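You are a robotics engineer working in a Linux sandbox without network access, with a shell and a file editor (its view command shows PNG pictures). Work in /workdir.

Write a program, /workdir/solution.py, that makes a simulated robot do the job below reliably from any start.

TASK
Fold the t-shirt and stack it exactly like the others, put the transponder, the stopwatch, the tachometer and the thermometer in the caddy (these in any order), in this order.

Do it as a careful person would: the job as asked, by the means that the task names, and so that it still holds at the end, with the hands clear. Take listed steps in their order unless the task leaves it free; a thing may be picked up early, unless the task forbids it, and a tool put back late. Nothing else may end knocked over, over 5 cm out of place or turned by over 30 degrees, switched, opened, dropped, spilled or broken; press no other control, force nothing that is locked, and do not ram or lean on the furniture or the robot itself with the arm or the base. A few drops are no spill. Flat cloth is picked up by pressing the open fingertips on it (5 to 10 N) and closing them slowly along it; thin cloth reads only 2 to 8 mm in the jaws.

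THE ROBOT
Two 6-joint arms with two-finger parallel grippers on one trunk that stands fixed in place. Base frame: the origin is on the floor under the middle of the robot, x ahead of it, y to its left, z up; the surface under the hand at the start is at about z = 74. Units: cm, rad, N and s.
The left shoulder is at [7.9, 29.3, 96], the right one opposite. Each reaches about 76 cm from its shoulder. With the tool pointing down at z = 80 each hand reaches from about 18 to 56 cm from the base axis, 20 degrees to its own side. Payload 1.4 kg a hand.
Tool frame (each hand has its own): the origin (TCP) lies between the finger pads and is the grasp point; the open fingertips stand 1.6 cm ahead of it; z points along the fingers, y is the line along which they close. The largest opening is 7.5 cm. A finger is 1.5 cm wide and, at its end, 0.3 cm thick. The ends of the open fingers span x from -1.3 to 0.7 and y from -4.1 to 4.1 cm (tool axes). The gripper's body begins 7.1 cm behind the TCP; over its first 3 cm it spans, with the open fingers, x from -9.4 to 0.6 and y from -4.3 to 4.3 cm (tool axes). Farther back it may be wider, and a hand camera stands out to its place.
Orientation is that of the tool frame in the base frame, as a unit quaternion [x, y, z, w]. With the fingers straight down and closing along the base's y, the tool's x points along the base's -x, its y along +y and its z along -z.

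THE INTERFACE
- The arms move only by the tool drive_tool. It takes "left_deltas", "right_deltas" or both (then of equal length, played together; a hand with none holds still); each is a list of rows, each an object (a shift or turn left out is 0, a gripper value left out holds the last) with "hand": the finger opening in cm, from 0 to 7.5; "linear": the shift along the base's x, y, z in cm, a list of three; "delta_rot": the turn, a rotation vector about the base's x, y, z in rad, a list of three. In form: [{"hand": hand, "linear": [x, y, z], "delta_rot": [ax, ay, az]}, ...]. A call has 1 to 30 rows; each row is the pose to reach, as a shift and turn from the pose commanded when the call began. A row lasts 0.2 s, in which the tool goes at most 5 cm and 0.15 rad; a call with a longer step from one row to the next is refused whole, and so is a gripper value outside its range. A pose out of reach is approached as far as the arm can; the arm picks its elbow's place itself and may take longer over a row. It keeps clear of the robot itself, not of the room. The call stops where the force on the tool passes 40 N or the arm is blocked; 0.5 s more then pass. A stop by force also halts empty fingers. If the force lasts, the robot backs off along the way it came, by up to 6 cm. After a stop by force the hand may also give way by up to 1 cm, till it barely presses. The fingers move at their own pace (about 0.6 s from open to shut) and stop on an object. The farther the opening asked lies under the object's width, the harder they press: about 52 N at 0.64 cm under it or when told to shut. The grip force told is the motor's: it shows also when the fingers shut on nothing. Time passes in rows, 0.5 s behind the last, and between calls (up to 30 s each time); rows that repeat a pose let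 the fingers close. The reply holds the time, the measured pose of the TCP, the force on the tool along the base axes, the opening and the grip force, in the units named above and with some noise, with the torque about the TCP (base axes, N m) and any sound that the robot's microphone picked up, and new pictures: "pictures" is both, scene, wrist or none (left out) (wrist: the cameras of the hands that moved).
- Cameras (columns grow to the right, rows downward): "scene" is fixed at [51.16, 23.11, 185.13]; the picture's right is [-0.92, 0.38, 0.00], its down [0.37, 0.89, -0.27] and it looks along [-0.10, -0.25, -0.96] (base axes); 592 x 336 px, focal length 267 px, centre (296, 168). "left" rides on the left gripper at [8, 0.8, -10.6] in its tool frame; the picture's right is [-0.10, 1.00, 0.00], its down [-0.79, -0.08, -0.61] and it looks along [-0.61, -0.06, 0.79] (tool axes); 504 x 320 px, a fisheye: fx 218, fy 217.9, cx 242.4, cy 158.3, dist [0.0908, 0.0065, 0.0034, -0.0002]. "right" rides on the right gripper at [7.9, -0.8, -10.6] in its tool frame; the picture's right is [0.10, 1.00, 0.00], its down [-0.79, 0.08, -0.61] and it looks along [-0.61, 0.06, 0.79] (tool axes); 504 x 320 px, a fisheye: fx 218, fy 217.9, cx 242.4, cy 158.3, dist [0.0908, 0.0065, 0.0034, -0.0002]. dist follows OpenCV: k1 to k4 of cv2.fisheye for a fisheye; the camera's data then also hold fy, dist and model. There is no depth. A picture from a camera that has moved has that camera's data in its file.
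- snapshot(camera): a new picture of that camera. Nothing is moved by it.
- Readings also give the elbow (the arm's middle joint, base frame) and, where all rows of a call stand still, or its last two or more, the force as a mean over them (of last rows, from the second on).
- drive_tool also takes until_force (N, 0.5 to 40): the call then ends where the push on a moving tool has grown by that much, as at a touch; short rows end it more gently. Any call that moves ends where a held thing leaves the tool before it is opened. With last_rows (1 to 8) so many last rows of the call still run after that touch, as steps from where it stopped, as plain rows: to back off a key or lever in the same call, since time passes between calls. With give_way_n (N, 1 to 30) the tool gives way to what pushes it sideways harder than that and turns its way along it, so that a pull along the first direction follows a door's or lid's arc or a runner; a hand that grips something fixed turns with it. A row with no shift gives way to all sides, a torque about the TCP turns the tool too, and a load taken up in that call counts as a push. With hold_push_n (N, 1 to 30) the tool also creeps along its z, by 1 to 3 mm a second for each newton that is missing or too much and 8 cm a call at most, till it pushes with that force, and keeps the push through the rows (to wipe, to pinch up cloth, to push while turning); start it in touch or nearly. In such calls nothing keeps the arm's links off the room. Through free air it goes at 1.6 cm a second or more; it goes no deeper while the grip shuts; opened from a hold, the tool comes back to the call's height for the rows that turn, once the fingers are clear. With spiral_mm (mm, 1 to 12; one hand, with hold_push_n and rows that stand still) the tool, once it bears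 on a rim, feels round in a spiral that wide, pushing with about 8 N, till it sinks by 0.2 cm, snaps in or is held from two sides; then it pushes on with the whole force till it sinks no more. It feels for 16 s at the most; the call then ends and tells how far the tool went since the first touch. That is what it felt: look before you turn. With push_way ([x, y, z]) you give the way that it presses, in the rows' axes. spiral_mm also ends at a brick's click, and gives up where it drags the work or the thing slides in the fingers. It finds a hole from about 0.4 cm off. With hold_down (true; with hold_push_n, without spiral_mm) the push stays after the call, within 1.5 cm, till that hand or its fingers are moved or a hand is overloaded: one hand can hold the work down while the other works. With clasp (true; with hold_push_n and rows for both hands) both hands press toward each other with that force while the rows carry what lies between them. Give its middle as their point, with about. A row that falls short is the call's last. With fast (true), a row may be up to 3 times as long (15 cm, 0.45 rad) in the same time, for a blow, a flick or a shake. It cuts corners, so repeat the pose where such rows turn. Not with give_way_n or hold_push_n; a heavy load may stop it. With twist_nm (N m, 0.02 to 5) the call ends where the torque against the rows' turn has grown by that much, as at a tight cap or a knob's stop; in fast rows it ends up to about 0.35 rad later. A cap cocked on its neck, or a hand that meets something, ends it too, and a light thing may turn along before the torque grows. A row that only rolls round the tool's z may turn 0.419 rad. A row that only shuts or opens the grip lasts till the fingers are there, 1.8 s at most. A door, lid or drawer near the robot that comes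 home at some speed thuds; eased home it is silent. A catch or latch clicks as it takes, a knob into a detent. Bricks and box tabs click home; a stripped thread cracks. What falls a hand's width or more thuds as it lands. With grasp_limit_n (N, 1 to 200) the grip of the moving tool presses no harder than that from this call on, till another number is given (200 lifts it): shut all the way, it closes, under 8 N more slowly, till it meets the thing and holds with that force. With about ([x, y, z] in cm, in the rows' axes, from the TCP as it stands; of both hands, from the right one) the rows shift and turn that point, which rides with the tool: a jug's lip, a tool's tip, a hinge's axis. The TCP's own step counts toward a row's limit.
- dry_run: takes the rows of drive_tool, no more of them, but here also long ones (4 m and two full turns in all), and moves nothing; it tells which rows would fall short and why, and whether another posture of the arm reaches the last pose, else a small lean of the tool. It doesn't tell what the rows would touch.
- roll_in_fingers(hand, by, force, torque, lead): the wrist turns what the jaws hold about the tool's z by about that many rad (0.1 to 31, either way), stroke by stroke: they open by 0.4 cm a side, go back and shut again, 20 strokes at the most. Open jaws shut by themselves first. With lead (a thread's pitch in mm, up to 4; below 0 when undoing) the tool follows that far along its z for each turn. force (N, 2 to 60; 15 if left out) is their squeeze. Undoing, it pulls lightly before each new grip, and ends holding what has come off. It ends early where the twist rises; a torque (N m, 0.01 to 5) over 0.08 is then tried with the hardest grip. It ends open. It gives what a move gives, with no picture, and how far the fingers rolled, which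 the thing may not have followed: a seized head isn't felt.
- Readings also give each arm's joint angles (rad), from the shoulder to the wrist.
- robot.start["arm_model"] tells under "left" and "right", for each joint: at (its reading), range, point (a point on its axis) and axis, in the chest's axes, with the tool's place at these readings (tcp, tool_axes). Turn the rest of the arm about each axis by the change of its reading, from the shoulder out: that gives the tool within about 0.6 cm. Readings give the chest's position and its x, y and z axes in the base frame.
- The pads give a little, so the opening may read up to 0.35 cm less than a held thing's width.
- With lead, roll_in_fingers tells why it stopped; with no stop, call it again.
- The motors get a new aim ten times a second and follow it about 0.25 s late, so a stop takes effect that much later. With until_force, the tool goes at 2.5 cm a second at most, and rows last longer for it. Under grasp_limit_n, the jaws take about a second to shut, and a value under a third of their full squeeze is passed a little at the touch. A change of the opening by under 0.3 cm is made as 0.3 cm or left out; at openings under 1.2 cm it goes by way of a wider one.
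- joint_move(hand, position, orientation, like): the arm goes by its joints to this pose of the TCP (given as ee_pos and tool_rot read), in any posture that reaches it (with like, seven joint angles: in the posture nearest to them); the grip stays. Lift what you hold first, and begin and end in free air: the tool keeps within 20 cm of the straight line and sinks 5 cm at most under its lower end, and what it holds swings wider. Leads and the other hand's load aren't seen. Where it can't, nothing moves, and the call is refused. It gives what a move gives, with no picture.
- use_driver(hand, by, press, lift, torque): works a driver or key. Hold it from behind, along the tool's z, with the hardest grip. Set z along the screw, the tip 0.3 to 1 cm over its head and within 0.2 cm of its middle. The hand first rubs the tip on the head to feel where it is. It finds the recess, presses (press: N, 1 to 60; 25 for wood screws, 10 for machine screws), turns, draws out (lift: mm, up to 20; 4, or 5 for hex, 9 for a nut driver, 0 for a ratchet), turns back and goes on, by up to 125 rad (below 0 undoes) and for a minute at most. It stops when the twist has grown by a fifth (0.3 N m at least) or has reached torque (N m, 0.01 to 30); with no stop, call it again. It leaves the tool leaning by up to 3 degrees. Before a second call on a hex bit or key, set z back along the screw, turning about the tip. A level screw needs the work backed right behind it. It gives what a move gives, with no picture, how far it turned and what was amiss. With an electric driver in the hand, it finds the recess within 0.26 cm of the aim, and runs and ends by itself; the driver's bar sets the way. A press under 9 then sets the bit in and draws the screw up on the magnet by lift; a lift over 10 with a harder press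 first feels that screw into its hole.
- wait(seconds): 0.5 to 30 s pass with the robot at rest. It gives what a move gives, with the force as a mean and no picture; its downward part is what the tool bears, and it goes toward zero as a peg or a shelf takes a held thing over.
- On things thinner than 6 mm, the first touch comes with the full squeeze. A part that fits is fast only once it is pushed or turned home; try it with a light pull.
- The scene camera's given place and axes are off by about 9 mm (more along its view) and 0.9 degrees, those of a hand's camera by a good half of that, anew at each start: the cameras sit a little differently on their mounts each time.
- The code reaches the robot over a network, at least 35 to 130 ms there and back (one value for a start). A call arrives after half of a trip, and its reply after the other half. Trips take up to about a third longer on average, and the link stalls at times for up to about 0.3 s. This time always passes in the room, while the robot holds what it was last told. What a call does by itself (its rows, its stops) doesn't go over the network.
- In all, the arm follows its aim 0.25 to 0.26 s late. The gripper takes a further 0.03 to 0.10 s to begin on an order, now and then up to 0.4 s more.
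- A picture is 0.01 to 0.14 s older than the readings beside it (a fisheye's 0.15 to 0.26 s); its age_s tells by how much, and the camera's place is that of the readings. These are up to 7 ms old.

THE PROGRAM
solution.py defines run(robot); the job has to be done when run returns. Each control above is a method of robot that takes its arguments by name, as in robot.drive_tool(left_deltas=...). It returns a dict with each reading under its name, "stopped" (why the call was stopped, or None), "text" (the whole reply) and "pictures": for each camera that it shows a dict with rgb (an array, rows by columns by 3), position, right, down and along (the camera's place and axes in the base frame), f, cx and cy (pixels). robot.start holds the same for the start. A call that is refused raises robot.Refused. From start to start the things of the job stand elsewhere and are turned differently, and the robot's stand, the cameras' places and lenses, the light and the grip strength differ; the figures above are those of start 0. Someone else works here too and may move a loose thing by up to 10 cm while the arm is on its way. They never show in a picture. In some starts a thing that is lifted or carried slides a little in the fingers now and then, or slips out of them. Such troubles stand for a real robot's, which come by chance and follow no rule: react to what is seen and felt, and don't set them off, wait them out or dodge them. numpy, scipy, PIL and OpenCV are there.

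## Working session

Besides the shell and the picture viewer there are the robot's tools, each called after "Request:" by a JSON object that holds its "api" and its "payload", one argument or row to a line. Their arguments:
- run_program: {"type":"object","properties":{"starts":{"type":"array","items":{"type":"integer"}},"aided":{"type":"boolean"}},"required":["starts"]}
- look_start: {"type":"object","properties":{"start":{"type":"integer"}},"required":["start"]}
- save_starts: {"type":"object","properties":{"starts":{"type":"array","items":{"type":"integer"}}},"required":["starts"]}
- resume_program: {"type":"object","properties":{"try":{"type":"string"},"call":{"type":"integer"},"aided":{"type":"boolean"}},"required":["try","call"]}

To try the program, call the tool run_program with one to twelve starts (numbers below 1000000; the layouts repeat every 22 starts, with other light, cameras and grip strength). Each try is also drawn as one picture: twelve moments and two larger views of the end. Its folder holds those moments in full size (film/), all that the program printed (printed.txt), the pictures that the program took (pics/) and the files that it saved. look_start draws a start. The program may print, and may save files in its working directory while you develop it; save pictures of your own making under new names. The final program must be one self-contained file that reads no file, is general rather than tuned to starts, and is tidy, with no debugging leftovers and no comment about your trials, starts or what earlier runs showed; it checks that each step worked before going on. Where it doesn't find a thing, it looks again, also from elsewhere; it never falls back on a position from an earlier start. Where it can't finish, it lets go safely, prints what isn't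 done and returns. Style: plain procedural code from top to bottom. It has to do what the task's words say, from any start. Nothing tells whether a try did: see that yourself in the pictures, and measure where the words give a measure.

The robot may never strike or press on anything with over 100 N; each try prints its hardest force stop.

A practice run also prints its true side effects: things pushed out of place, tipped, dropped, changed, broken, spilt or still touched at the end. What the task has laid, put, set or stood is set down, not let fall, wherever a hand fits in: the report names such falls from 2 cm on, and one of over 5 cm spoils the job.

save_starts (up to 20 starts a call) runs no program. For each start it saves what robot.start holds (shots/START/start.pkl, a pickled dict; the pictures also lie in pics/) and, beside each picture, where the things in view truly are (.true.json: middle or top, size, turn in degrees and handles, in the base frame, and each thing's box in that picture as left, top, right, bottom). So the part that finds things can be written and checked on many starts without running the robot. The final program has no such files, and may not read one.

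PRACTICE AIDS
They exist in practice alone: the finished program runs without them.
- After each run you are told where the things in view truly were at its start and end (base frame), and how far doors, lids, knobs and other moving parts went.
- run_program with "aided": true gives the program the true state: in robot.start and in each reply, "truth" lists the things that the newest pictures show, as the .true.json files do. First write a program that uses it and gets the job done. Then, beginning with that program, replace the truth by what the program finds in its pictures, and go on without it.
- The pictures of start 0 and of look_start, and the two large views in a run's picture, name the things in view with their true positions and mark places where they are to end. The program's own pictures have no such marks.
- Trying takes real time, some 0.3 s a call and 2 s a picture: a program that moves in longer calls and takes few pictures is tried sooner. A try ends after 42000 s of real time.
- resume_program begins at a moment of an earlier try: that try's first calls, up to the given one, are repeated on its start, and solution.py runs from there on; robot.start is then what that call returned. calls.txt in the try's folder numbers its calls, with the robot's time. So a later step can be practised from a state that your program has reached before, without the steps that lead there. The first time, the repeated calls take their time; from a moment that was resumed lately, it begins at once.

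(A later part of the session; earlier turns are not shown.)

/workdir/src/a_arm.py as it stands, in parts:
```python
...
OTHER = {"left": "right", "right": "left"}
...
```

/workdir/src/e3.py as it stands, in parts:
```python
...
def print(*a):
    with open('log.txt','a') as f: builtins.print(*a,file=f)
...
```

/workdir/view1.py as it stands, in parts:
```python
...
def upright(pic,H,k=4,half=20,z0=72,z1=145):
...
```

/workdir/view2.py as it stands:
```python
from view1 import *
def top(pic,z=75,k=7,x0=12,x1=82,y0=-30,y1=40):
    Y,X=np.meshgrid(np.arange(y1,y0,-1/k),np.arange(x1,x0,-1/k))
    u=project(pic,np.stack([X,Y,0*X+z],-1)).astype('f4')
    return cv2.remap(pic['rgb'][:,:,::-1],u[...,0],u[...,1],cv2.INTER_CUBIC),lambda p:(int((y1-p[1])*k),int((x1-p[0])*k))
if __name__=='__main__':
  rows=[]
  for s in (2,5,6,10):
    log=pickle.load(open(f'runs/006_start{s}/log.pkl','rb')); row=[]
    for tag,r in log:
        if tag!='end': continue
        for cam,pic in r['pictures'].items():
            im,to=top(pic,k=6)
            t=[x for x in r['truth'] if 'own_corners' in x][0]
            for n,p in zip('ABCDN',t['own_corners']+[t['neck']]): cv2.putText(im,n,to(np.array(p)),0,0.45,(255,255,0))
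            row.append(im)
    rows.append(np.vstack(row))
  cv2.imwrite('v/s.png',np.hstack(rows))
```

```bash
cd /workdir; for s in 7 8 9 11 12 14 15 16 17 18 19 20; do echo "== $s"; grep -e VARIANT -e LENGTH -e FAILED -e span -e pinch\  -e "no " runs/007_start$s/log.txt | grep -v '^#' | awk '{for(i=1;i<=NF;i++) if($i ~ /^-?[0-9]+\.[0-9]{3,}$/) $i=sprintf("%.1f",$i); printf "%s; ",$0}'; echo; done; cut -c1-200 runs/007_start8/log.txt
```

```text
== 7
VARIANT side_hold 1 perp 1; LENGTH 31.8; LENGTH 37.9; LENGTH 27.8; LENGTH 33.3; span 32.3 32.19; span 35.3 34.99; span 38.3 37.7; span 41.3 40.57; pinch 3.7 -0.6 0.3 1.0 [34.3 25.5 75.6] [50.6 15.2 75.6]; span 17.3 17.99; span 19.8 20.0; span 22.3 22.24; span 24.8 24.62; 
== 8
VARIANT side_hold 1 perp 0; LENGTH 32.1; LENGTH 44.0; LENGTH 46.2; span 45.2 41.05; pinch 8.0 -1.2 0.5 -1.7 [64.2 11.6 75.6] [37.4 16.2 75.6]; span 25.2 25.05; span 27.7 27.1; span 30.2 29.65; span 32.7 32.19; 
== 9
VARIANT side_hold 0 perp 1; LENGTH 28.4; LENGTH 26.3; LENGTH 48.6; span 47.6 47.36; span 50.6 50.3; span 53.6 53.3; span 56.6 56.3; no shoulder line; 
== 11
VARIANT side_hold 1 perp 1; LENGTH 23.9; LENGTH 40.1; LENGTH 28.7; LENGTH 27.1; span 26.1 24.72; span 29.1 26.54; no shoulder line; 
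== 12
VARIANT side_hold 0 perp 0; LENGTH 33.8; LENGTH 21.0; LENGTH 25.5; LENGTH 33.6; span 32.6 30.26; no shoulder line; 
== 14
VARIANT side_hold 1 perp 1; LENGTH 39.4; LENGTH 43.0; LENGTH 29.7; LENGTH 30.5; span 29.5 28.1; span 32.5 29.89; no shoulder line; 
== 15
VARIANT side_hold 1 perp 1; LENGTH 40.3; LENGTH 41.9; LENGTH 43.3; LENGTH 26.2; span 25.2 24.47; span 28.2 26.4; no shoulder line; 
== 16
VARIANT side_hold 0 perp 1; LENGTH 34.1; LENGTH 24.6; LENGTH 43.5; LENGTH 24.4; span 23.4 22.84; span 26.4 25.18; span 29.4 27.29; no shoulder line; 
== 17
VARIANT side_hold 0 perp 1; LENGTH 39.8; LENGTH 40.2; LENGTH 39.5; LENGTH 43.9; span 42.9 37.31; no shoulder line; 
== 18
VARIANT side_hold 0 perp 1; LENGTH 20.9; LENGTH 32.0; LENGTH 26.8; LENGTH 29.0; span 28.0 27.34; span 31.0 30.42; span 34.0 33.23; span 37.0 35.89; no shoulder line; 
== 19
VARIANT side_hold 1 perp 0; LENGTH 25.0; LENGTH 46.7; LENGTH 21.9; LENGTH 31.1; span 30.1 29.75; span 33.1 31.82; span 36.1 33.94; no shoulder line; 
== 20
VARIANT side_hold 0 perp 0; LENGTH 34.6; LENGTH 28.5; FAILED; 
VARIANT side_hold 1 perp 0
#1 t=2.0 real=8  L[30.2 27.9 99.9] F[ 1 -1  1] g0.0/38 R[ 28.3 -26.1 100. ] F[1 0 1] g0.0/37 
#2 t=4.5 real=16  L[53.8 25.3 84.4] F[10 -1 -2] g0.0/38 R[ 31.7 -42.1  88.3] F[0 0 0] g0.0/38 
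#3 t=6.9 real=26  L[46.4 20.4 83.9] F[-4  1  0] g0.0/37 R[ 29.9 -34.2  87.9] F[2 0 0] g0.0/38 
#4 t=8.9 real=34  L[36.  19.3 98.5] F[0 0 0] g0.0/37 R[ 29.9 -30.1  98.7] F[ 0  0 -1] g0.0/37 
#5 t=10.9 real=39  L[ 28.1  27.  102. ] F[ 3 -1  2] g7.0/0 R[41.9 -2.5 93. ] F[-4 -5 -2] g7.0/0 
#6 t=14.1 real=189  R[42.1 -2.4 82.1] F[-1 -2  0] g0.82/49 
#7 t=17.2 real=367  L[ 35.1   7.9 103.3] F[0 0 2] g7.0/0 R[ 49.8  -3.6 133.7] F[-2 -1 -3] g0.82/47 
#8 t=None real=371 take_lowest_point/take_picture 
#9 t=18.7 real=458 take_lowest_point L[ 40.7   3.  114.8] F[-1  0 -2] g7.0/0 
#10 t=None real=464 take_lowest_point/take_picture 
#11 t=19.9 real=541 take_lowest_point L[ 41.    2.8 106.9] F[ 2 -2  1] g7.0/0 
#12 t=None real=547 take_lowest_point/take_picture 
tip [ 46.4  -1.1 100.5] target [ 47.2  -0.5 102.2] misfit 0.28 truth [[55.8, 1.3, 103.8], [54.8, -1.8, 111.5], [60.1, 0.3, 123.0], [47.4, -3.5, 103.0], [53.7, -3.4, 128.2]]
#13 t=22.3 real=681 take_lowest_point L[ 47.   -0.5 102.2] F[-1  0  0] g0.2/50 
LENGTH 32.10426776267755
#14 t=26.3 real=823 hand_over L[ 50.1  -3.6 132.9] F[-1  1 -2] g0.2/50 R[ 33.7 -13.6 103. ] F[1 1 1] g7.0/0 
#15 t=None real=826 take_lowest_point/take_picture 
#16 t=27.8 real=859 take_lowest_point R[ 44.5 -17.  102.6] F[-2  1  0] g7.0/0 
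#17 t=None real=862 take_lowest_point/take_picture 
#18 t=29.0 real=892 take_lowest_point R[ 44.8 -16.9  94.8] F[1 0 1] g7.0/0 
#19 t=None real=894 take_lowest_point/take_picture 
tip [45.4 -8.7 88.8] target [45.6 -8.6 90.5] misfit 0.58 truth [[59.2, -2.9, 104.5], [51.5, -6.2, 85.7], [43.1, -9.7, 88.6], [49.8, -5.3, 133.3], [48.3, -0.9, 113.1]]
#20 t=32.3 real=982 take_lowest_point R[45.5 -8.6 90.3] F[ 0 -1 -1] g0.2/50 
LENGTH 44.01385748060849
#21 t=36.9 real=1109 hand_over L[ 35.    7.7 103.2] F[ 0 -1  1] g6.97/0 R[ 50.1  -3.6 133. ] F[2 0 1] g0.2/50 
#22 t=None real=1112 take_lowest_point/take_picture 
#23 t=38.1 real=1143 take_lowest_point L[42.3  5.  99.6] F[ 2 -2  2] g6.97/0 
#24 t=None real=1147 take_lowest_point/take_picture 
#25 t=39.4 real=1175 take_lowest_point L[42.6  4.8 91.8] F[0 0 1] g6.97/0 
#26 t=None real=1178 take_lowest_point/take_picture 
tip [50.7 -3.7 86.1] target [51.2 -3.4 87.8] misfit 0.71 truth [[51.5, -5.7, 88.0], [48.7, -10.3, 104.2], [50.9, -3.2, 131.0], [49.1, 4.4, 92.6], [45.9, -3.5, 118.3]]
#27 t=46.4 real=1382 take_lowest_point L[51.2 -3.5 88. ] F[-1  0  1] g0.75/10 
LENGTH 46.224513048828584
#28 t=48.8 real=1461  L[ 51.2  17.2 114.6] F[-2 -4 -3] g0.71/8 R[ 52.1 -23.9 116.4] F[-1  5 -1] g0.2/50 
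span 45.224513048828584 41.05
#29 t=None real=1464 take_picture 
stretched {'name': 'orange club t-shirt', 'centre': [54.8, -1.5, 111.7], 'corners': [[56.1, 20.6, 118.8], [52.4, 20.3, 120.4], [50.1, -23.7, 115.7], [55.1, -23.7, 118.6]], 'top_z': 129.6, 'own_corners
#30 t=53.9 real=1599 lay_down L[29.1 16.4 76.9] F[ 2 -2 -1] g0.65/5 R[ 29.4 -23.8  77. ] F[3 1 0] g0.2/50 
#31 t=55.0 real=1626  L[29.1 16.6 76.9] F[ 1 -1 -1] g4.05/0 R[ 29.3 -24.   77. ] F[0 0 0] g3.98/0 
#32 t=57.0 real=1654 park L[23.8 31.  97.5] F[-1  0 -2] g4.05/0 R[ 23.7 -31.   97.8] F[ 0  0 -2] g3.98/0 
#33 t=None real=1655 take_picture 
laid {'name': 'orange club t-shirt', 'centre': [44.8, -1.7, 75.0], 'corners': [[66.0, -16.2, 74.2], [65.4, 12.4, 74.2], [33.3, 17.9, 75.7], [28.3, -23.1, 75.4]], 'top_z': 79.1, 'own_corners': [[65.4, 
pinch 7.983770074400096 -1.2433505351622962 0.4982421184274961 -1.743350535162297 [64.2 11.6 75.6] [37.4 16.2 75.6]
#34 t=60.6 real=1667 pinch2 L[61.6 13.1 88.7] F[-6  1  0] g4.05/0 R[37.  13.9 88.2] F[4 4 1] g3.98/0  !! ['left hand out of reach, approached as far as the arm can: row 11 (row 11: the arm would meet 
#35 t=61.5 real=1671 pinch2 L[61.9 12.9 87.3] F[ 1  0 -1] g4.05/0 R[37.  14.4 86.4] F[0 1 1] g3.98/0  !! ['left hand out of reach, approached as far as the arm can: row 1 (row 1: the arm would meet th
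#36 t=63.0 real=1676 pinch2 L[62.  12.9 87.3] F[2 0 1] g0.0/34 R[37.1 14.4 86.2] F[-1 -3  0] g0.0/38 
#37 t=63.9 real=1680 pinch2 L[62.5 12.6 86.9] F[-5  0  0] g0.0/34 R[37.3 15.3 84.8] F[4 5 0] g0.0/38  !! ['left hand out of reach, approached as far as the arm can: row 1 (row 1: the arm would meet th
#38 t=67.8 real=1688  L[ 50.    8.7 121.1] F[ 5 -1  4] g0.0/34 R[ 49.8 -16.4 122. ] F[-3 -1 -5] g0.0/39 
span 25.182619617958302 25.05
#39 t=68.8 real=1690  L[ 50.    9.7 121.4] F[ 5 -2  6] g0.0/34 R[ 49.9 -17.4 121.5] F[2 2 4] g0.0/38 
span 27.682619617958302 27.1
#40 t=69.8 real=1692  L[ 50.   11.  121.2] F[-1  0 -2] g0.0/34 R[ 49.9 -18.7 121.6] F[1 0 2] g0.0/39 
span 30.182619617958302 29.65
#41 t=70.7 real=1694  L[ 50.   12.4 121.3] F[ 0 -1  0] g0.0/34 R[ 49.9 -19.8 121.7] F[ 2 -1  0] g0.0/39 
span 32.6826196179583 32.19
#42 t=None real=1695 take_picture 
stretched {'name': 'orange club t-shirt', 'centre': [44.8, -1.7, 75.0], 'corners': [[66.0, -16.2, 74.2], [65.4, 12.4, 74.2], [33.3, 17.9, 75.7], [28.3, -23.1, 75.4]], 'top_z': 79.1, 'own_corners': [[6
#43 t=77.8 real=1711 lay_down L[ 56.1  12.3 119.8] F[-3  0 -3] g0.0/34 R[ 56.  -19.9 120.1] F[-6 -1 -6] g0.0/38 
#44 t=84.4 real=1727 lay_down L[ 62.4  12.2 117.9] F[-1  1 -1] g0.0/34 R[ 62.5 -19.7 117.9] F[5 2 4] g0.0/38 
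#45 t=89.0 real=1738 lay_down L[ 66.5  12.2 116.8] F[-1  1  0] g0.0/34 R[ 66.5 -19.7 117.1] F[-3 -1 -4] g0.0/38  !! ['right hand out of reach, approached as far as the arm can: row 20 (row 20: joint 6
#46 t=90.2 real=1740  L[ 66.6  12.2 116.8] F[-2  1  0] g4.01/0 R[ 66.5 -19.8 117.1] F[0 0 0] g4.01/0 
#47 t=91.0 real=1743 park L[ 67.   12.1 118.9] F[-4  1 -4] g4.01/0 R[ 66.5 -19.7 117. ] F[0 0 1] g4.01/0  !! ['right hand out of reach, approached as far as the arm can: row 1 (row 1: joint 6 at its e
#48 t=None real=1743 take_picture 
laid {'name': 'orange club t-shirt', 'centre': [44.8, -1.7, 75.0], 'corners': [[66.0, -16.2, 74.2], [65.4, 12.4, 74.2], [33.3, 17.9, 75.7], [28.3, -23.1, 75.4]], 'top_z': 79.1, 'own_corners': [[65.4, 
#49 t=95.3 real=1754  L[ 42.2  10.4 101.6] F[0 0 1] g0.0/39 R[ 42.  -18.1  99.6] F[-2 -1 -1] g0.0/39 
```

View /workdir/runs/007_start8/film.png

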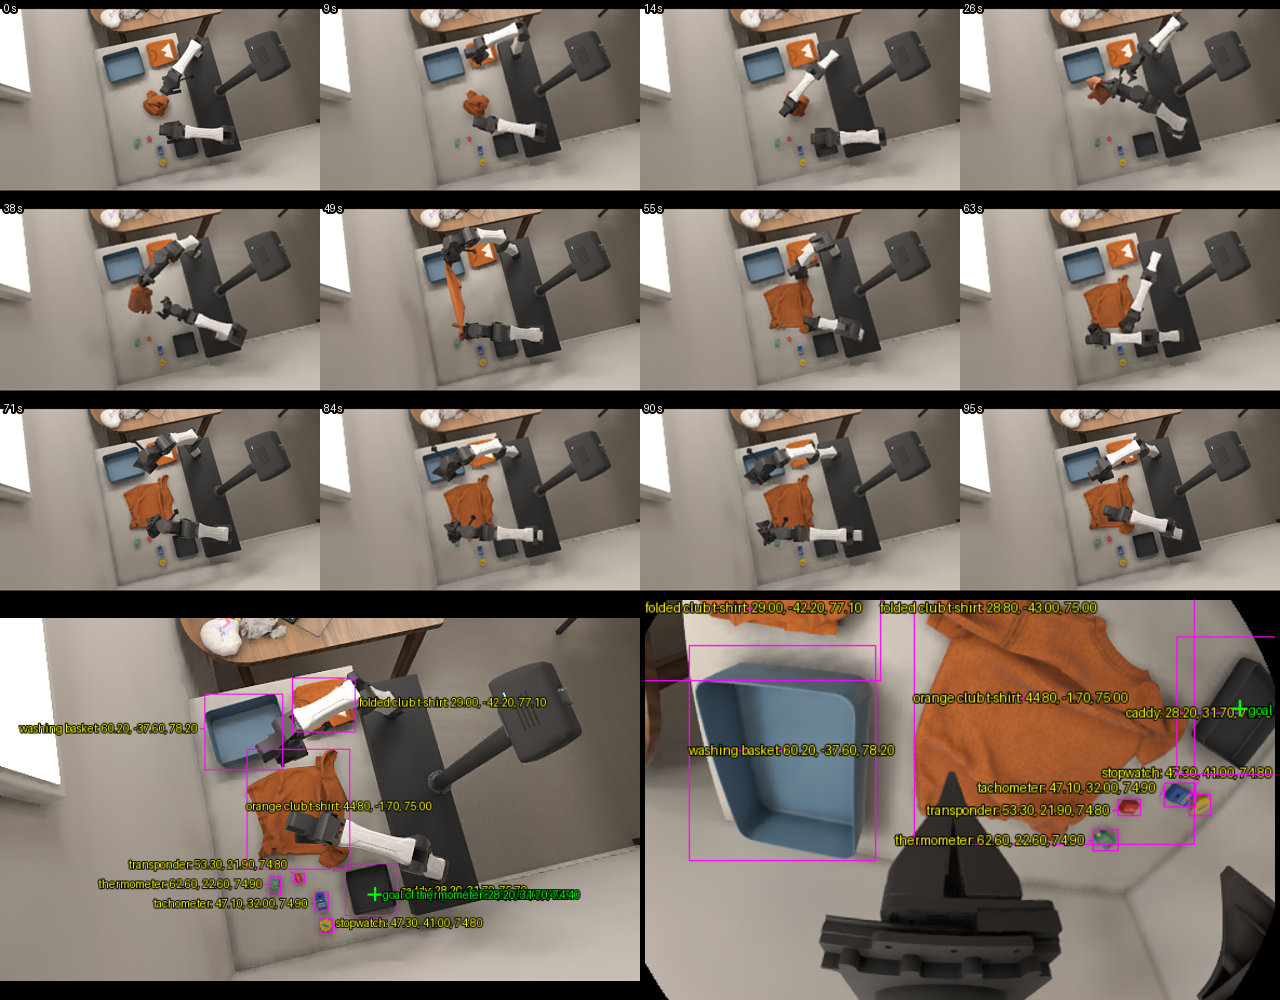

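```bash
cd /workdir; cat > rd.py <<'E'
import pickle,cv2,numpy as np
def load(path,pics=True):
    out=[]
    with open(path+'/log.pkl','rb') as f:
        while True:
            try: r=pickle.load(f)
            except EOFError: break
            if pics:
                for p in r['pictures'].values(): p['rgb']=cv2.imdecode(p['rgb'],cv2.IMREAD_UNCHANGED)
            out.append(r)
    return out
def shirt(r):
    for x in r.get('truth') or []:
        if 'own_corners' in x and x['name'].startswith('orange'): return x
E
python3 - <<'E'
import re,numpy as np
for s in (7,9,11,12,14,15,16,17,18,19,20):
    print('==',s)
    L=open(f'/workdir/runs/007_start{s}/log.txt').read().split('\n')
    for i,l in enumerate(L):
        if l.startswith('tip'):
            tip=np.array(re.search(r'tip \[(.*?)\]',l)[1].split(),float); tr=np.array(eval(l.split('truth')[1]))
            print(' tip',tip,' '.join(f"{n}:{p[2]:.0f}" for n,p in zip('ABCDN',tr)),'| nearest','ABCDN'[np.linalg.norm(tr-tip,axis=1).argmin()],np.linalg.norm(tr-tip,axis=1).min().round(1),re.findall(r'g[\d.]+/\d+',L[i+1]),L[i+1].split('!!')[1][:80] if '!!' in L[i+1] else '')
E
```

```text
== 7
 tip [ 49.    4.4 100.5] A:98 B:103 C:121 D:114 N:132 | nearest A 6.8 ['g0.35/58'] 
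 tip [53.2  2.3 94.8] A:128 B:116 C:94 D:103 N:98 | nearest C 5.9 ['g3.14/58'] 
 tip [ 54.3  11.  105.2] A:104 B:114 C:129 D:111 N:129 | nearest A 3.5 ['g0.16/57'] 
 tip [53.3  1.4 99.4] A:132 B:114 C:97 D:120 N:108 | nearest C 2.1 ['g0.16/58'] 
== 9
 tip [ 47.1   5.7 104. ] A:104 B:112 C:123 D:103 N:129 | nearest D 0.7 ['g3.12/52'] 
 tip [ 45.9  -1.8 107.4] A:116 B:105 C:108 D:129 N:127 | nearest C 1.0 ['g0.28/52'] 
 tip [54.3  4.3 84. ] A:84 B:102 C:132 D:89 N:115 | nearest A 2.6 ['g0.12/1'] 
== 11
 tip [ 53.7   2.7 109.2] A:121 B:125 C:109 D:114 N:111 | nearest C 0.8 ['g0.3/21'] 
 tip [50.4 -9.6 92.8] A:92 B:110 C:132 D:113 N:133 | nearest A 1.2 ['g3.15/59'] 
 tip [ 42.8  -0.4 104.5] A:130 B:125 C:104 D:113 N:106 | nearest N 4.0 ['g3.18/58'] 
 tip [ 48.9  -6.3 105.6] A:108 B:112 C:123 D:129 N:133 | nearest A 6.6 ['g1.77/59'] 
== 12
 tip [53.7  8.9 99.4] A:100 B:109 C:123 D:104 N:127 | nearest A 1.6 ['g2.48/52'] 
 tip [ 58.9  -1.5 108.4] A:124 B:110 C:106 D:131 N:123 | nearest C 5.3 ['g0.0/41'] 
 tip [ 48.6  -2.  111.4] A:124 B:110 C:106 D:131 N:122 | nearest B 3.5 ['g0.32/13'] 
 tip [ 64.2   4.9 111.7] A:121 B:130 C:121 D:118 N:140 | nearest C 15.3 ['g0.24/57'] 
 tip [54.   4.2 99. ] A:131 B:113 C:97 D:135 N:124 | nearest C 6.0 ['g2.27/53'] 
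== 14
 tip [47.1  0.3 93.3] A:92 B:99 C:121 D:103 N:129 | nearest A 2.0 ['g0.24/7'] 
 tip [53.8 -6.6 88.1] A:130 B:115 C:92 D:103 N:96 | nearest C 5.3 ['g0.0/50'] 
 tip [48.9 -8.1 88.8] A:130 B:115 C:92 D:102 N:96 | nearest C 6.0 ['g3.06/54'] 
 tip [ 53.3  -3.  102.9] A:112 B:108 C:125 D:142 N:137 | nearest B 7.2 ['g3.21/54'] 
 tip [ 51.7  -3.9 101.9] A:139 B:123 C:102 D:116 N:109 | nearest C 0.3 ['g2.25/52'] 
== 15
 tip [48.7  4.4 92.3] A:92 B:100 C:122 D:103 N:128 | nearest A 1.4 ['g0.24/14'] 
 tip [46.8 -3.2 90.7] A:133 B:115 C:92 D:104 N:97 | nearest C 6.6 ['g0.37/59'] 
 tip [50.4  6.1 89.3] A:90 B:101 C:127 D:104 N:130 | nearest A 1.4 ['g3.23/59'] 
 tip [ 50.4  -1.3 106.2] A:131 B:126 C:106 D:126 N:113 | nearest C 1.5 ['g3.22/58'] 
== 16
 tip [55.3  6.6 98.7] A:99 B:106 C:120 D:115 N:131 | nearest A 1.0 ['g3.32/59'] 
 tip [ 48.   -3.5 110. ] A:130 B:136 C:109 D:114 N:110 | nearest N 7.5 ['g0.45/6'] 
 tip [51.1 10.4 89. ] A:90 B:102 C:129 D:101 N:124 | nearest A 3.5 ['g3.26/60'] 
 tip [ 50.9   6.2 108. ] A:132 B:128 C:109 D:135 N:118 | nearest C 3.2 ['g3.21/60'] 
== 17
 tip [48.1 -0.5 92.6] A:91 B:100 C:122 D:104 N:129 | nearest A 4.4 ['g0.35/18'] 
 tip [48.2 -7.7 92.7] A:129 B:113 C:90 D:106 N:97 | nearest C 7.7 ['g0.36/22'] 
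 tip [51.   5.3 93.4] A:92 B:98 C:122 D:109 N:131 | nearest A 4.4 ['g0.26/26'] 
 tip [50.5 -2.1 88.5] A:130 B:107 C:87 D:106 N:95 | nearest C 3.3 ['g3.3/59'] 
== 18
 tip [ 51.   12.9 111.8] A:122 B:125 C:113 D:115 N:112 | nearest N 2.3 ['g0.35/54'] 
 tip [ 52.    2.5 100.9] A:100 B:104 C:123 D:119 N:132 | nearest A 2.1 ['g0.24/54'] 
 tip [ 45.3  17.2 107.2] A:133 B:136 C:115 D:112 N:109 | nearest N 3.0 ['g0.32/22'] 
 tip [ 54.4   2.8 104.1] A:108 B:105 C:118 D:124 N:133 | nearest B 2.9 ['g0.28/49'] 
== 19
 tip [ 57.8  14.  105.6] A:120 B:125 C:108 D:112 N:110 | nearest C 8.1 ['g0.07/10'] 
 tip [ 53.3  14.  107.9] A:120 B:125 C:108 D:112 N:110 | nearest C 3.0 ['g0.23/54'] 
 tip [55.7  6.9 86. ] A:86 B:104 C:130 D:89 N:111 | nearest A 1.6 ['g1.57/31'] 
 tip [ 46.1   5.  110.8] A:118 B:110 C:110 D:137 N:129 | nearest C 1.7 ['g3.19/54'] 
 tip [ 57.3   4.1 102.1] A:102 B:115 C:131 D:113 N:141 | nearest A 1.5 ['g0.2/15'] 
== 20
 tip [53.  -4.9 98. ] A:101 B:108 C:124 D:116 N:134 | nearest A 4.0 ['g1.88/50'] 
 tip [ 49.1   4.4 103.5] A:134 B:130 C:110 D:115 N:110 | nearest C 14.3 ['g7.02/0']  ['right hand out of reach, approached as far as the arm can: row 6 (row 6: the 
```

```bash
cd /workdir; cat view1.py; grep -v take_picture runs/007_start16/log.txt | cut -c1-170 | sed -n 6,40p
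```

```text
exec(open('src/a_arm.py').read()+open('src/c_cam.py').read())
import pickle,sys
def upright(pic,H,k=4,half=20,z0=72,z1=145):
    d=unit(np.r_[H[:2]-pic['position'][:2],0]); r=np.cross(d,UP)
    a,z=np.meshgrid(np.arange(-half,half,1/k),np.arange(z1,z0,-1/k))
    P=np.r_[H[:2],0]+a[...,None]*r+z[...,None]*UP
    u=project(pic,P).astype('f4')
    def to(p):
        v=p-pic['position']; q=pic['position']+v*((np.r_[H[:2],0]-pic['position'])@d)/(v@d)
        return int(((q-np.r_[H[:2],0])@r+half)*k),int((z1-q[2])*k)
    return cv2.remap(pic['rgb'][:,:,::-1],u[...,0],u[...,1],cv2.INTER_CUBIC),to
if __name__=='__main__':
  rows=[]
  for s in (2,5,6,10):
    log=pickle.load(open(f'runs/006_start{s}/log.pkl','rb')); row=[]
    for tag,r in log:
        if not tag.startswith('hang'): continue
        for cam,pic in r['pictures'].items():
            if cam=='scene': continue
            im,to=upright(pic,np.array(r[OTHER[cam]+'_ee_pos']),6)
            t=[x for x in r['truth'] if 'own_corners' in x][0]
            for n,p in zip('ABCDN',t['own_corners']+[t['neck']]): cv2.putText(im,n,to(np.array(p)),0,0.45,(255,255,0))
            row.append(im)
    rows.append(np.hstack(row))
  cv2.imwrite('v/s.png',np.vstack(rows))
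#5 t=11.1 real=35  L[ 28.4  27.1 101.9] F[2 1 2] g7.01/0 R[44.2  5.2 93.3] F[-5 -6 -3] g6.99/0 
#6 t=17.4 real=384  R[43.9  5.3 82. ] F[2 2 1] g0.66/32 
#7 t=20.7 real=574  L[ 33.2  16.1 103.1] F[1 0 1] g7.01/0 R[ 50.2   7.8 133.1] F[-4 -3 -4] g0.65/32 
#9 t=22.2 real=649 take_lowest_point L[ 40.   12.7 114.8] F[-2  0 -2] g7.01/0 
#11 t=23.5 real=701 take_lowest_point L[ 40.1  12.5 107.1] F[ 1 -1  1] g7.01/0 
tip [55.3  6.6 98.7] target [ 55.1   5.7 100.3] misfit 0.73 truth [[54.3, 6.3, 98.8], [57.1, 8.1, 105.9], [51.6, 17.7, 120.5], [62.0, 12.9, 114.9], [51.7, 13.0, 131.1]]
#13 t=27.0 real=834 take_lowest_point L[ 55.1   5.7 100.1] F[-2  1  0] g3.32/59 
LENGTH 34.07245126276606
#14 t=31.2 real=1023 hand_over L[ 50.2   7.3 133.2] F[-4  3 -7] g3.29/58 R[ 35.5  -5.  103. ] F[1 1 0] g7.03/0 
#16 t=33.3 real=1086 take_lowest_point R[ 46.3  -5.3 126.8] F[-4  0 -5] g7.03/0 
#18 t=34.6 real=1128 take_lowest_point R[ 45.9  -5.4 119.2] F[2 1 2] g7.03/0 
tip [ 48.   -3.5 110. ] target [ 47.9  -3.  111.7] misfit 1.23 truth [[48.5, 8.2, 130.3], [51.3, 9.7, 135.8], [55.9, 2.0, 108.6], [49.2, 8.6, 113.7], [48.6, 4.0, 110.0]]
#20 t=41.6 real=1356 take_lowest_point R[ 47.8  -3.  111.8] F[0 0 0] g0.45/6 
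LENGTH 24.64506708646192
#21 t=45.0 real=1457 hand_over L[ 32.9  16.  103.1] F[1 0 2] g6.98/0 R[ 50.2   7.3 133.2] F[1 0 1] g0.46/7 
#23 t=46.5 real=1503 take_lowest_point L[ 43.2  19.5 103.2] F[-2 -1 -1] g6.98/0 
#25 t=47.8 real=1541 take_lowest_point L[43.6 19.4 95.7] F[0 0 2] g6.98/0 
tip [51.1 10.4 89. ] target [51.3 10.3 90.6] misfit 0.77 truth [[48.0, 11.9, 89.6], [53.6, 7.1, 101.5], [57.6, 9.2, 129.0], [44.2, 4.0, 100.6], [53.9, 9.3, 124.5]]
#27 t=51.0 real=1641 take_lowest_point L[51.1 10.4 90.6] F[0 2 0] g3.26/60 
LENGTH 43.50669561433649
#28 t=55.6 real=1805 hand_over L[ 50.1   7.3 133.4] F[-1  2 -3] g3.26/60 R[ 35.7  -5.3 103. ] F[1 0 1] g6.95/0 
#30 t=57.7 real=1866 take_lowest_point R[ 43.5  -2.6 127.8] F[-3 -1 -6] g6.95/0 
#32 t=59.0 real=1915 take_lowest_point R[ 43.3  -2.5 119.9] F[2 2 2] g6.95/0 
tip [ 50.9   6.2 108. ] target [ 51.1   6.4 109.7] misfit 1.5 truth [[50.9, 6.7, 132.5], [54.4, 8.7, 127.5], [51.1, 3.1, 108.8], [44.5, 5.3, 135.3], [42.2, 6.4, 117.7]]
#34 t=62.7 real=2056 take_lowest_point R[ 51.1   6.3 110. ] F[-2 -2 -2] g3.21/60 
LENGTH 24.368273940588427
#35 t=64.7 real=2143  L[ 52.   18.6 115.9] F[ 2 -2  2] g3.24/58 R[ 51.9  -4.2 115.6] F[-5 -2 -5] g3.18/58 
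span 23.368273940588427 22.84
#36 t=65.7 real=2181  L[ 51.9  19.9 115.7] F[-2 -2 -2] g3.24/59 R[ 51.7  -5.3 115.8] F[2 2 1] g3.18/58 
span 26.368273940588427 25.18
#37 t=66.7 real=2216  L[ 52.   21.  115.3] F[ 2 -3  1] g3.23/58 R[ 51.7  -6.3 115.5] F[-2  1 -1] g3.18/58 
span 29.368273940588427 27.29
stretched {'name': 'orange club t-shirt', 'centre': [54.5, 7.4, 122.0], 'corners': [[58.7, -13.7, 116.3], [57.2, 26.0, 120.3], [48.8, 22.5, 119.8], [53.2, -11.4, 122.9]],
#39 t=71.8 real=2381 lay_down L[29.1 20.8 77. ] F[ 2 -1 -1] g3.21/56 R[29.1 -6.4 76.9] F[4 2 0] g3.16/58 
#40 t=72.8 real=2404  L[29.  20.9 77. ] F[1 0 0] g4.01/0 R[29.  -6.5 76.8] F[1 1 1] g3.96/0 
```

```bash
cd /workdir; cat > view3.py <<'E'
from view1 import *
from rd import *
rows=[]
for s in map(int,sys.argv[2:]):
    log=load(f'runs/{sys.argv[1]}_start{s}'); row=[]
    for i,r in enumerate(log):
        if r['who']=='take_lowest_point/take_picture' and log[i-1]['who']!='take_lowest_point':
            (cam,pic),=r['pictures'].items()
            im,to=upright(pic,np.array(log[i-1][OTHER[cam]+'_ee_pos']),5,half=22,z0=80,z1=155)
            t=shirt(r)
            for n,p in zip('ABCDN',t['own_corners']+[t['neck']]): cv2.putText(im,n,to(np.array(p)),0,0.45,(255,255,0))
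            cv2.putText(im,str(s),(3,15),0,0.5,(0,255,255)); row.append(im)
    row+= [0*row[0]]*(4-len(row))
    rows.append(np.hstack(row))
cv2.imwrite('v/s.png',np.vstack([np.hstack(rows[i:i+2]) for i in range(0,len(rows),2)]))
E
python3 view3.py 007 7 11 12 14 16 19
```

```text
(no output)
```

View /workdir/v/s.png

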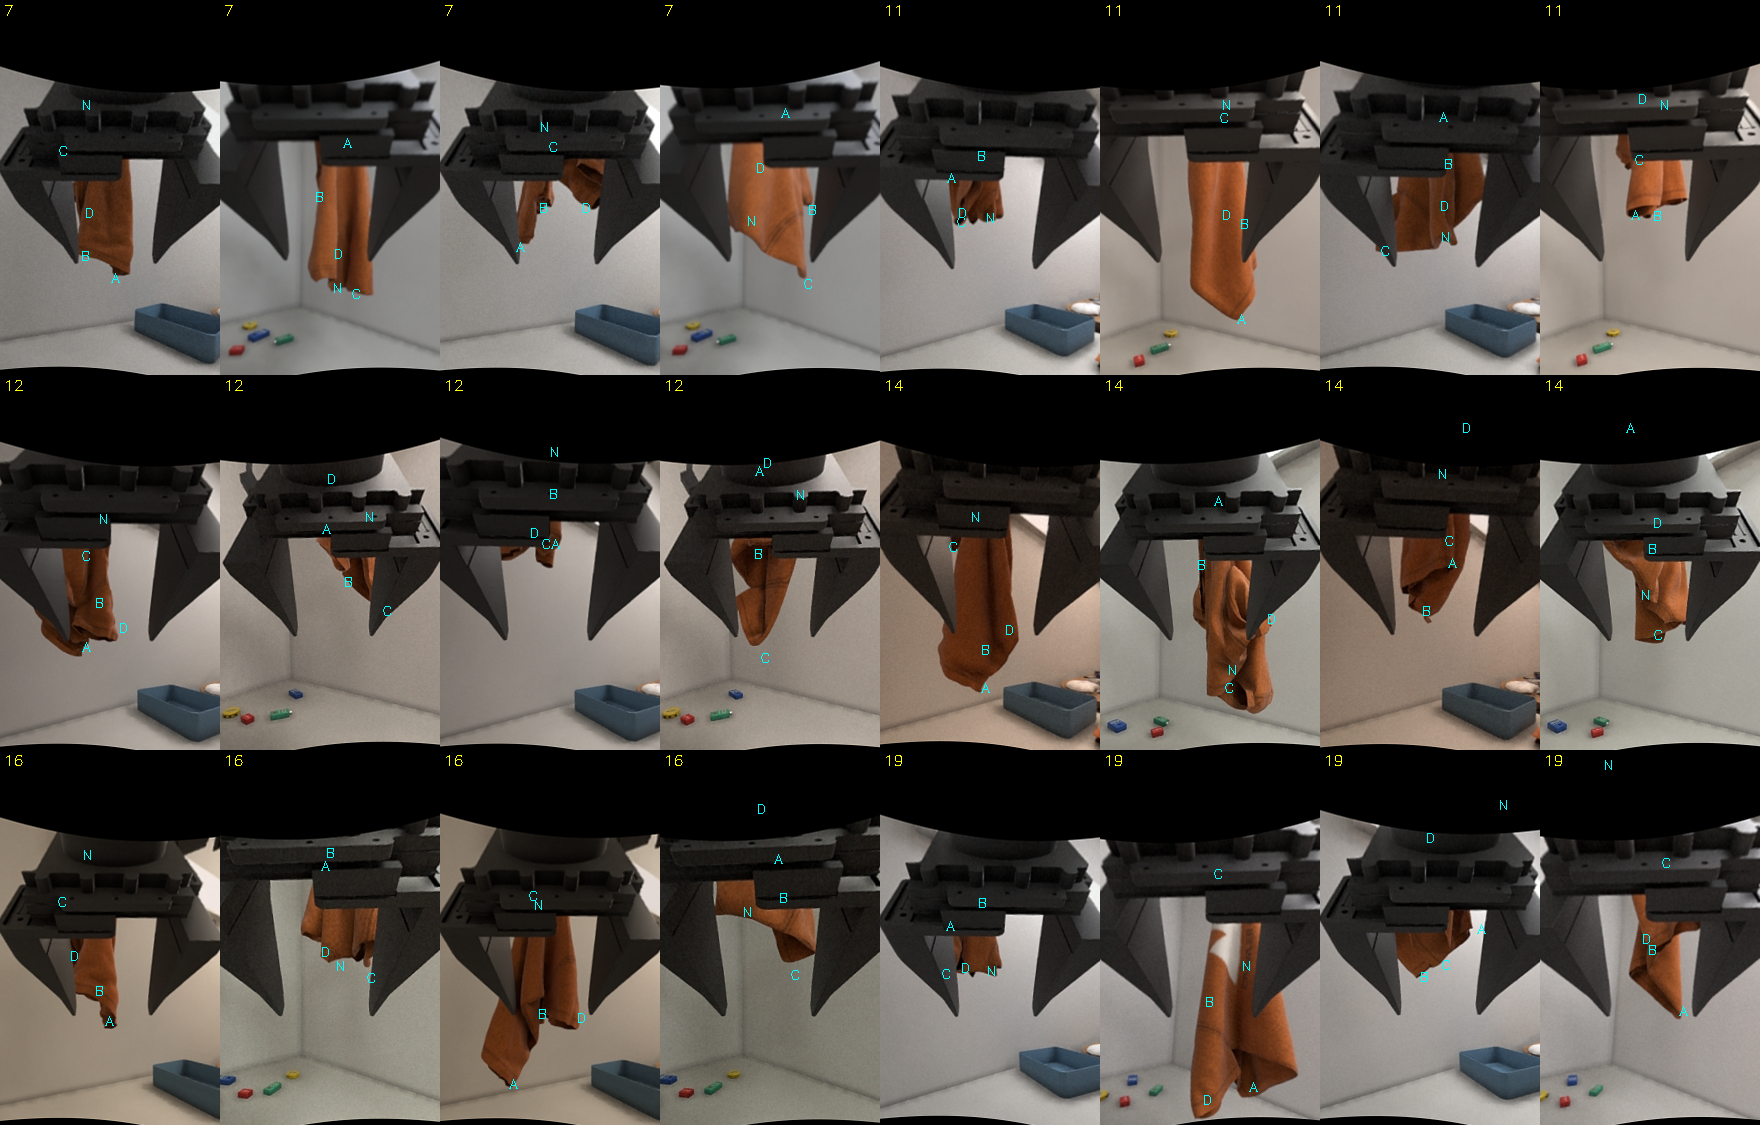

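```bash
cd /workdir; python3 - <<'E'
from rd import *
log=load('runs/007_start16',False)
for i in (6,20):
    print(log[i]['text'][:900]); print([len(v) for k,v in log[i]['args'].items() if 'deltas' in k])
E
sed -n 5,8p runs/007_start16/calls.txt | cut -c1-200;  sed -n 18,22p runs/007_start16/calls.txt | cut -c1-200
cat > view4.py <<'E'
from view2 import *
from rd import *
ims=[]
for s in map(int,sys.argv[3:]):
    log=load(f'runs/{sys.argv[1]}_start{s}')
    for i,r in enumerate(log):
        if r['who']=='take_picture' and log[i-1]['who']=='park':
            im,to=top(r['pictures']['scene'],k=5,y0=-35,y1=40); t=shirt(r)
            for n,p in zip('ABCDN',t['own_corners']+[t['neck']]): cv2.putText(im,n,to(np.array(p)),0,0.45,(255,255,0))
            cv2.putText(im,f"{s} #{i}",(3,15),0,0.5,(0,255,255)); ims.append(im)
c=int(sys.argv[2]); ims+=[0*ims[0]]*(-len(ims)%c)
cv2.imwrite('v/s.png',np.vstack([np.hstack(ims[i:i+c]) for i in range(0,len(ims),c)]))
E
python3 view4.py 007 4 7 8 11 12 14 17 18 19
```

```text
t: 17.4
left_ee_pos: [28.39, 27.05, 101.93]
left_tool_rot: [0.07, 0.998, -0.001, 0.002]
left_ft_force: [1.1, -0.2, 0.4]
left_wrist_torque: [0.02, -0.01, -0.02]
left_finger_gap: 7.01
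left_finger_force: 0.1
left_joint angles: [0.131, -0.003, 0.0, 1.672, 1.47, 1.569, -0.009]
left_elbow: [7.88, 29.71, 122.39]
right_ee_pos: [43.92, 5.29, 82.0]
right_tool_rot: [-0.363, 0.928, 0.032, 0.081]
right_ft_force: [1.7, 2.2, 0.6]
right_wrist_torque: [-0.04, -0.07, 0.01]
right_finger_gap: 0.66
right_finger_force: 32.4
right_joint angles: [0.749, 1.22, 0.0, 0.536, 1.211, 1.569, 0.003]
right_elbow: [25.6, -11.79, 105.1]
right joints allow a turn about the tool's z of: [2.094, -2.094]
chest position: [-0.01, 0.01, 96.0]
chest axes: [[1.0, 0.0, 0.0], [0.0, 1.0, 0.0], [0.0, 0.0, 1.0]]
[4]
t: 41.6
left_ee_pos: [50.14, 7.33, 133.22]
left_tool_rot: [0.177, 0.735, -0.155, 0.636]
left_ft_force: [-0.1, 0.4, -2.8]
left_mean force: [-1.06, 0.83, -2.22]
left_wrist_torque: [0.03, -0.04, 0.05]
left_finger_gap: 3.29
left_finger_force: 58.4
left_joint angles: [0.473, 0.377, 0.0, 0.487, 0.85, 1.569, 0.002]
left_elbow: [16.4, 24.68, 120.5]
right_ee_pos: [47.76, -3.04, 111.83]
right_tool_rot: [-0.299, 0.812, 0.174, 0.47]
right_ft_force: [-0.5, -0.2, -0.4]
right_mean force: [-0.7, -0.61, -0.07]
right_wrist_torque: [0.0, 0.0, 0.04]
right_finger_gap: 0.45
right_finger_force: 5.7
right_joint angles: [0.531, 0.178, 0.0, 1.407, 0.515, 1.419, -0.087]
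right_elbow: [11.79, -26.59, 121.99]
right joints allow a turn about the tool's z of: [2.094, -1.92]
chest position: [-0.01, 0.01, 96.0]
chest axes: [[1.0, 0.0, 0.0], [0.0, 1.0, 0.0], [0.0, 0.0, 1.0]]
[6]
5 11.1 s drive_tool
6 17.4 s drive_tool
7 20.7 s drive_tool
8 20.8 s snapshot
18 34.6 s drive_tool
19 34.6 s snapshot
20 41.6 s drive_tool
21 45.0 s drive_tool
22 45.1 s snapshot
```

View /workdir/v/s.png

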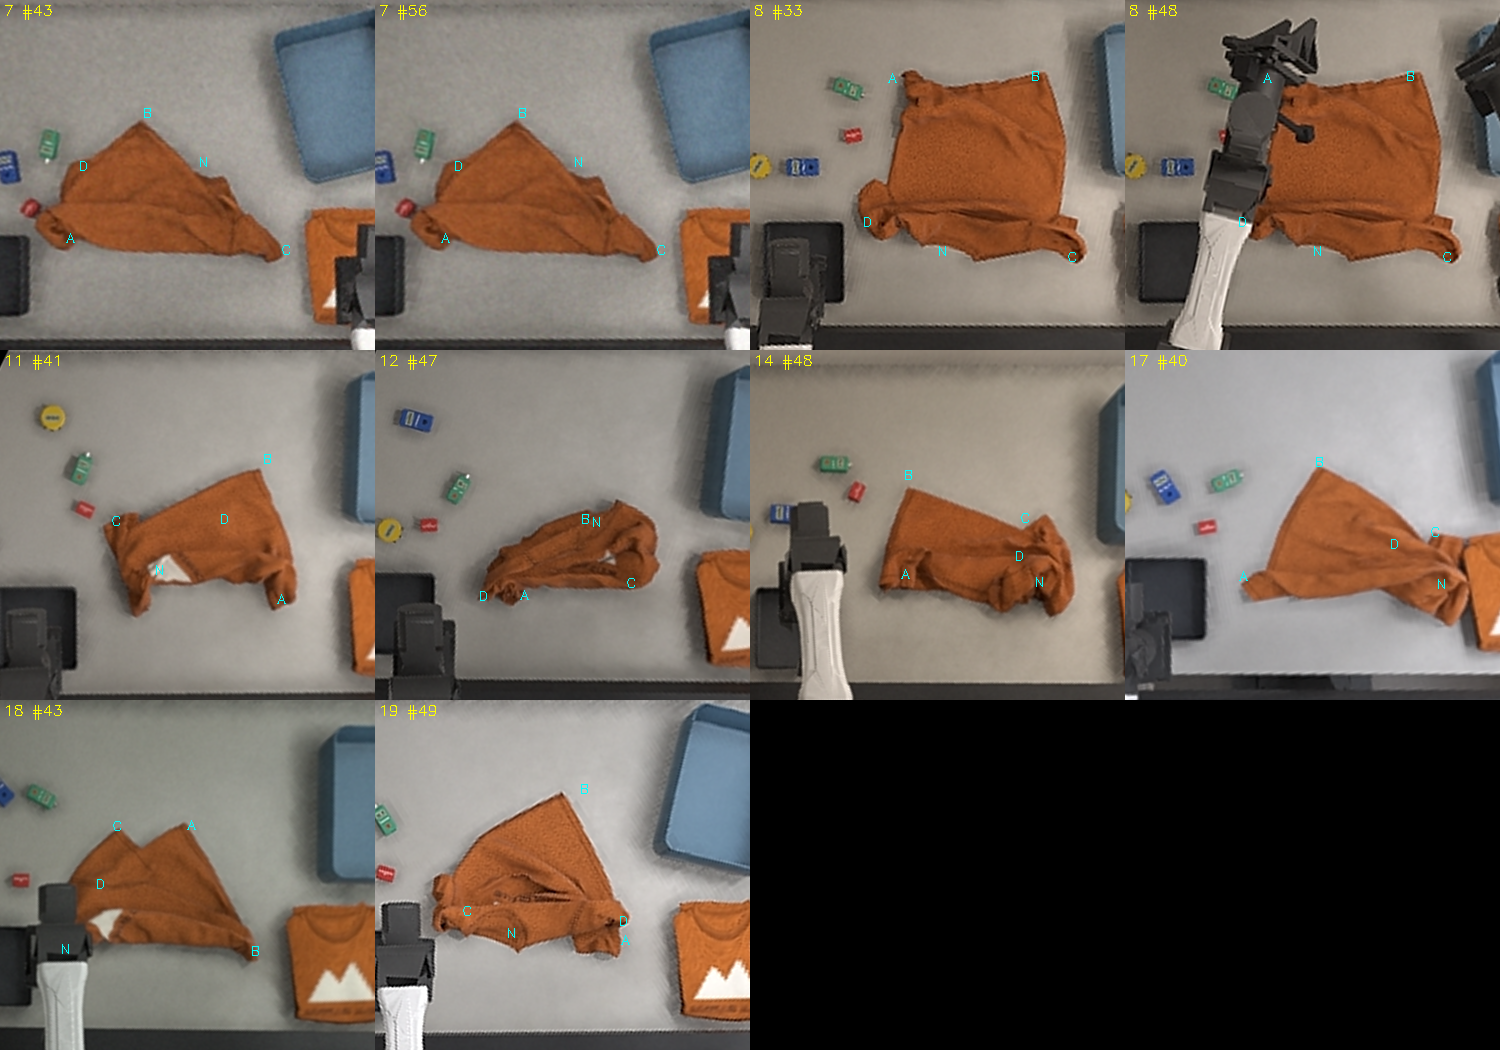

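```bash
cd /workdir; for s in 7 8 9 11 12 14 15 16 17 18 19 20; do echo "$s $(grep '^#' runs/007_start$s/log.txt | grep -v None| tail -1 | cut -d' ' -f2,3) $(stat -c %y runs/007_start$s/log.txt runs/007_start$s/film.png runs/007_start$s/pics/000_scene.png| cut -c12-19 | tr '\n' ' ')"; done; python3 - <<'E'
from rd import *
log=load('runs/007_start8')
for i in (34,35,45): print([l for l in log[i]['text'].split('\n') if 'reach' in l], log[i]['left_joint angles'],log[i]['right_joint angles'])
p=log[49]['pictures']; a=np.hstack([p['left']['rgb'],p['right']['rgb']])
p=log[2]['pictures']; q=log[3]['pictures']; b=np.hstack([p['right']['rgb'],q['right']['rgb']])
cv2.imwrite('v/s.png',cv2.resize(np.vstack([a,b])[:,:,::-1],None,fx=1.5,fy=1.5,interpolation=cv2.INTER_CUBIC))
E
```

```text
7 t=96.2 real=2190 12:41:30 00:00:00 00:00:00 
8 t=95.3 real=1754 12:34:51 00:00:00 00:00:00 
9 t=61.6 real=1854 12:36:32 00:00:00 00:00:00 
11 t=70.5 real=2242 12:42:59 00:00:00 00:00:00 
12 t=78.3 real=2649 12:49:11 00:00:00 00:00:00 
14 t=82.7 real=2461 12:46:01 00:00:00 00:00:00 
15 t=73.9 real=1974 12:38:35 00:00:00 00:00:00 
16 t=75.0 real=2440 12:45:41 00:00:00 00:00:00 
17 t=78.7 real=2429 12:45:30 00:00:00 00:00:00 
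18 t=79.0 real=2567 12:47:47 00:00:00 00:00:00 
19 t=87.5 real=2752 12:51:29 00:00:00 00:00:00 
20 t=38.7 real=1295 12:27:14 00:00:00 00:00:00 
['left hand out of reach, approached as far as the arm can: row 11 (row 11: the arm would meet the other arm; short by 2.9 cm and 0.105 rad)', 'right hand out of reach, approached as far as the arm can: row 11 (row 11: the arm would meet the other arm; short by 2.3 cm and 0.035 rad)'] [0.171, 1.009, 0.0, 0.801, 0.838, 0.942, -0.819] [0.977, 0.972, 0.0, 0.785, 1.026, 1.761, 0.476]
['left hand out of reach, approached as far as the arm can: row 1 (row 1: the arm would meet the other arm; short by 1.1 cm and 0.0 rad)'] [0.171, 1.028, 0.0, 0.82, 0.798, 0.934, -0.824] [0.983, 1.002, 0.0, 0.805, 0.981, 1.761, 0.475]
['right hand out of reach, approached as far as the arm can: row 20 (row 20: joint 6 at its end (1 is at the shoulder); short by 0.0 cm and 0.105 rad)'] [0.222, 0.67, 0.0, 0.71, 0.504, 1.506, 0.761] [0.253, 0.801, 0.0, 0.356, 1.054, 1.644, -2.035]
```

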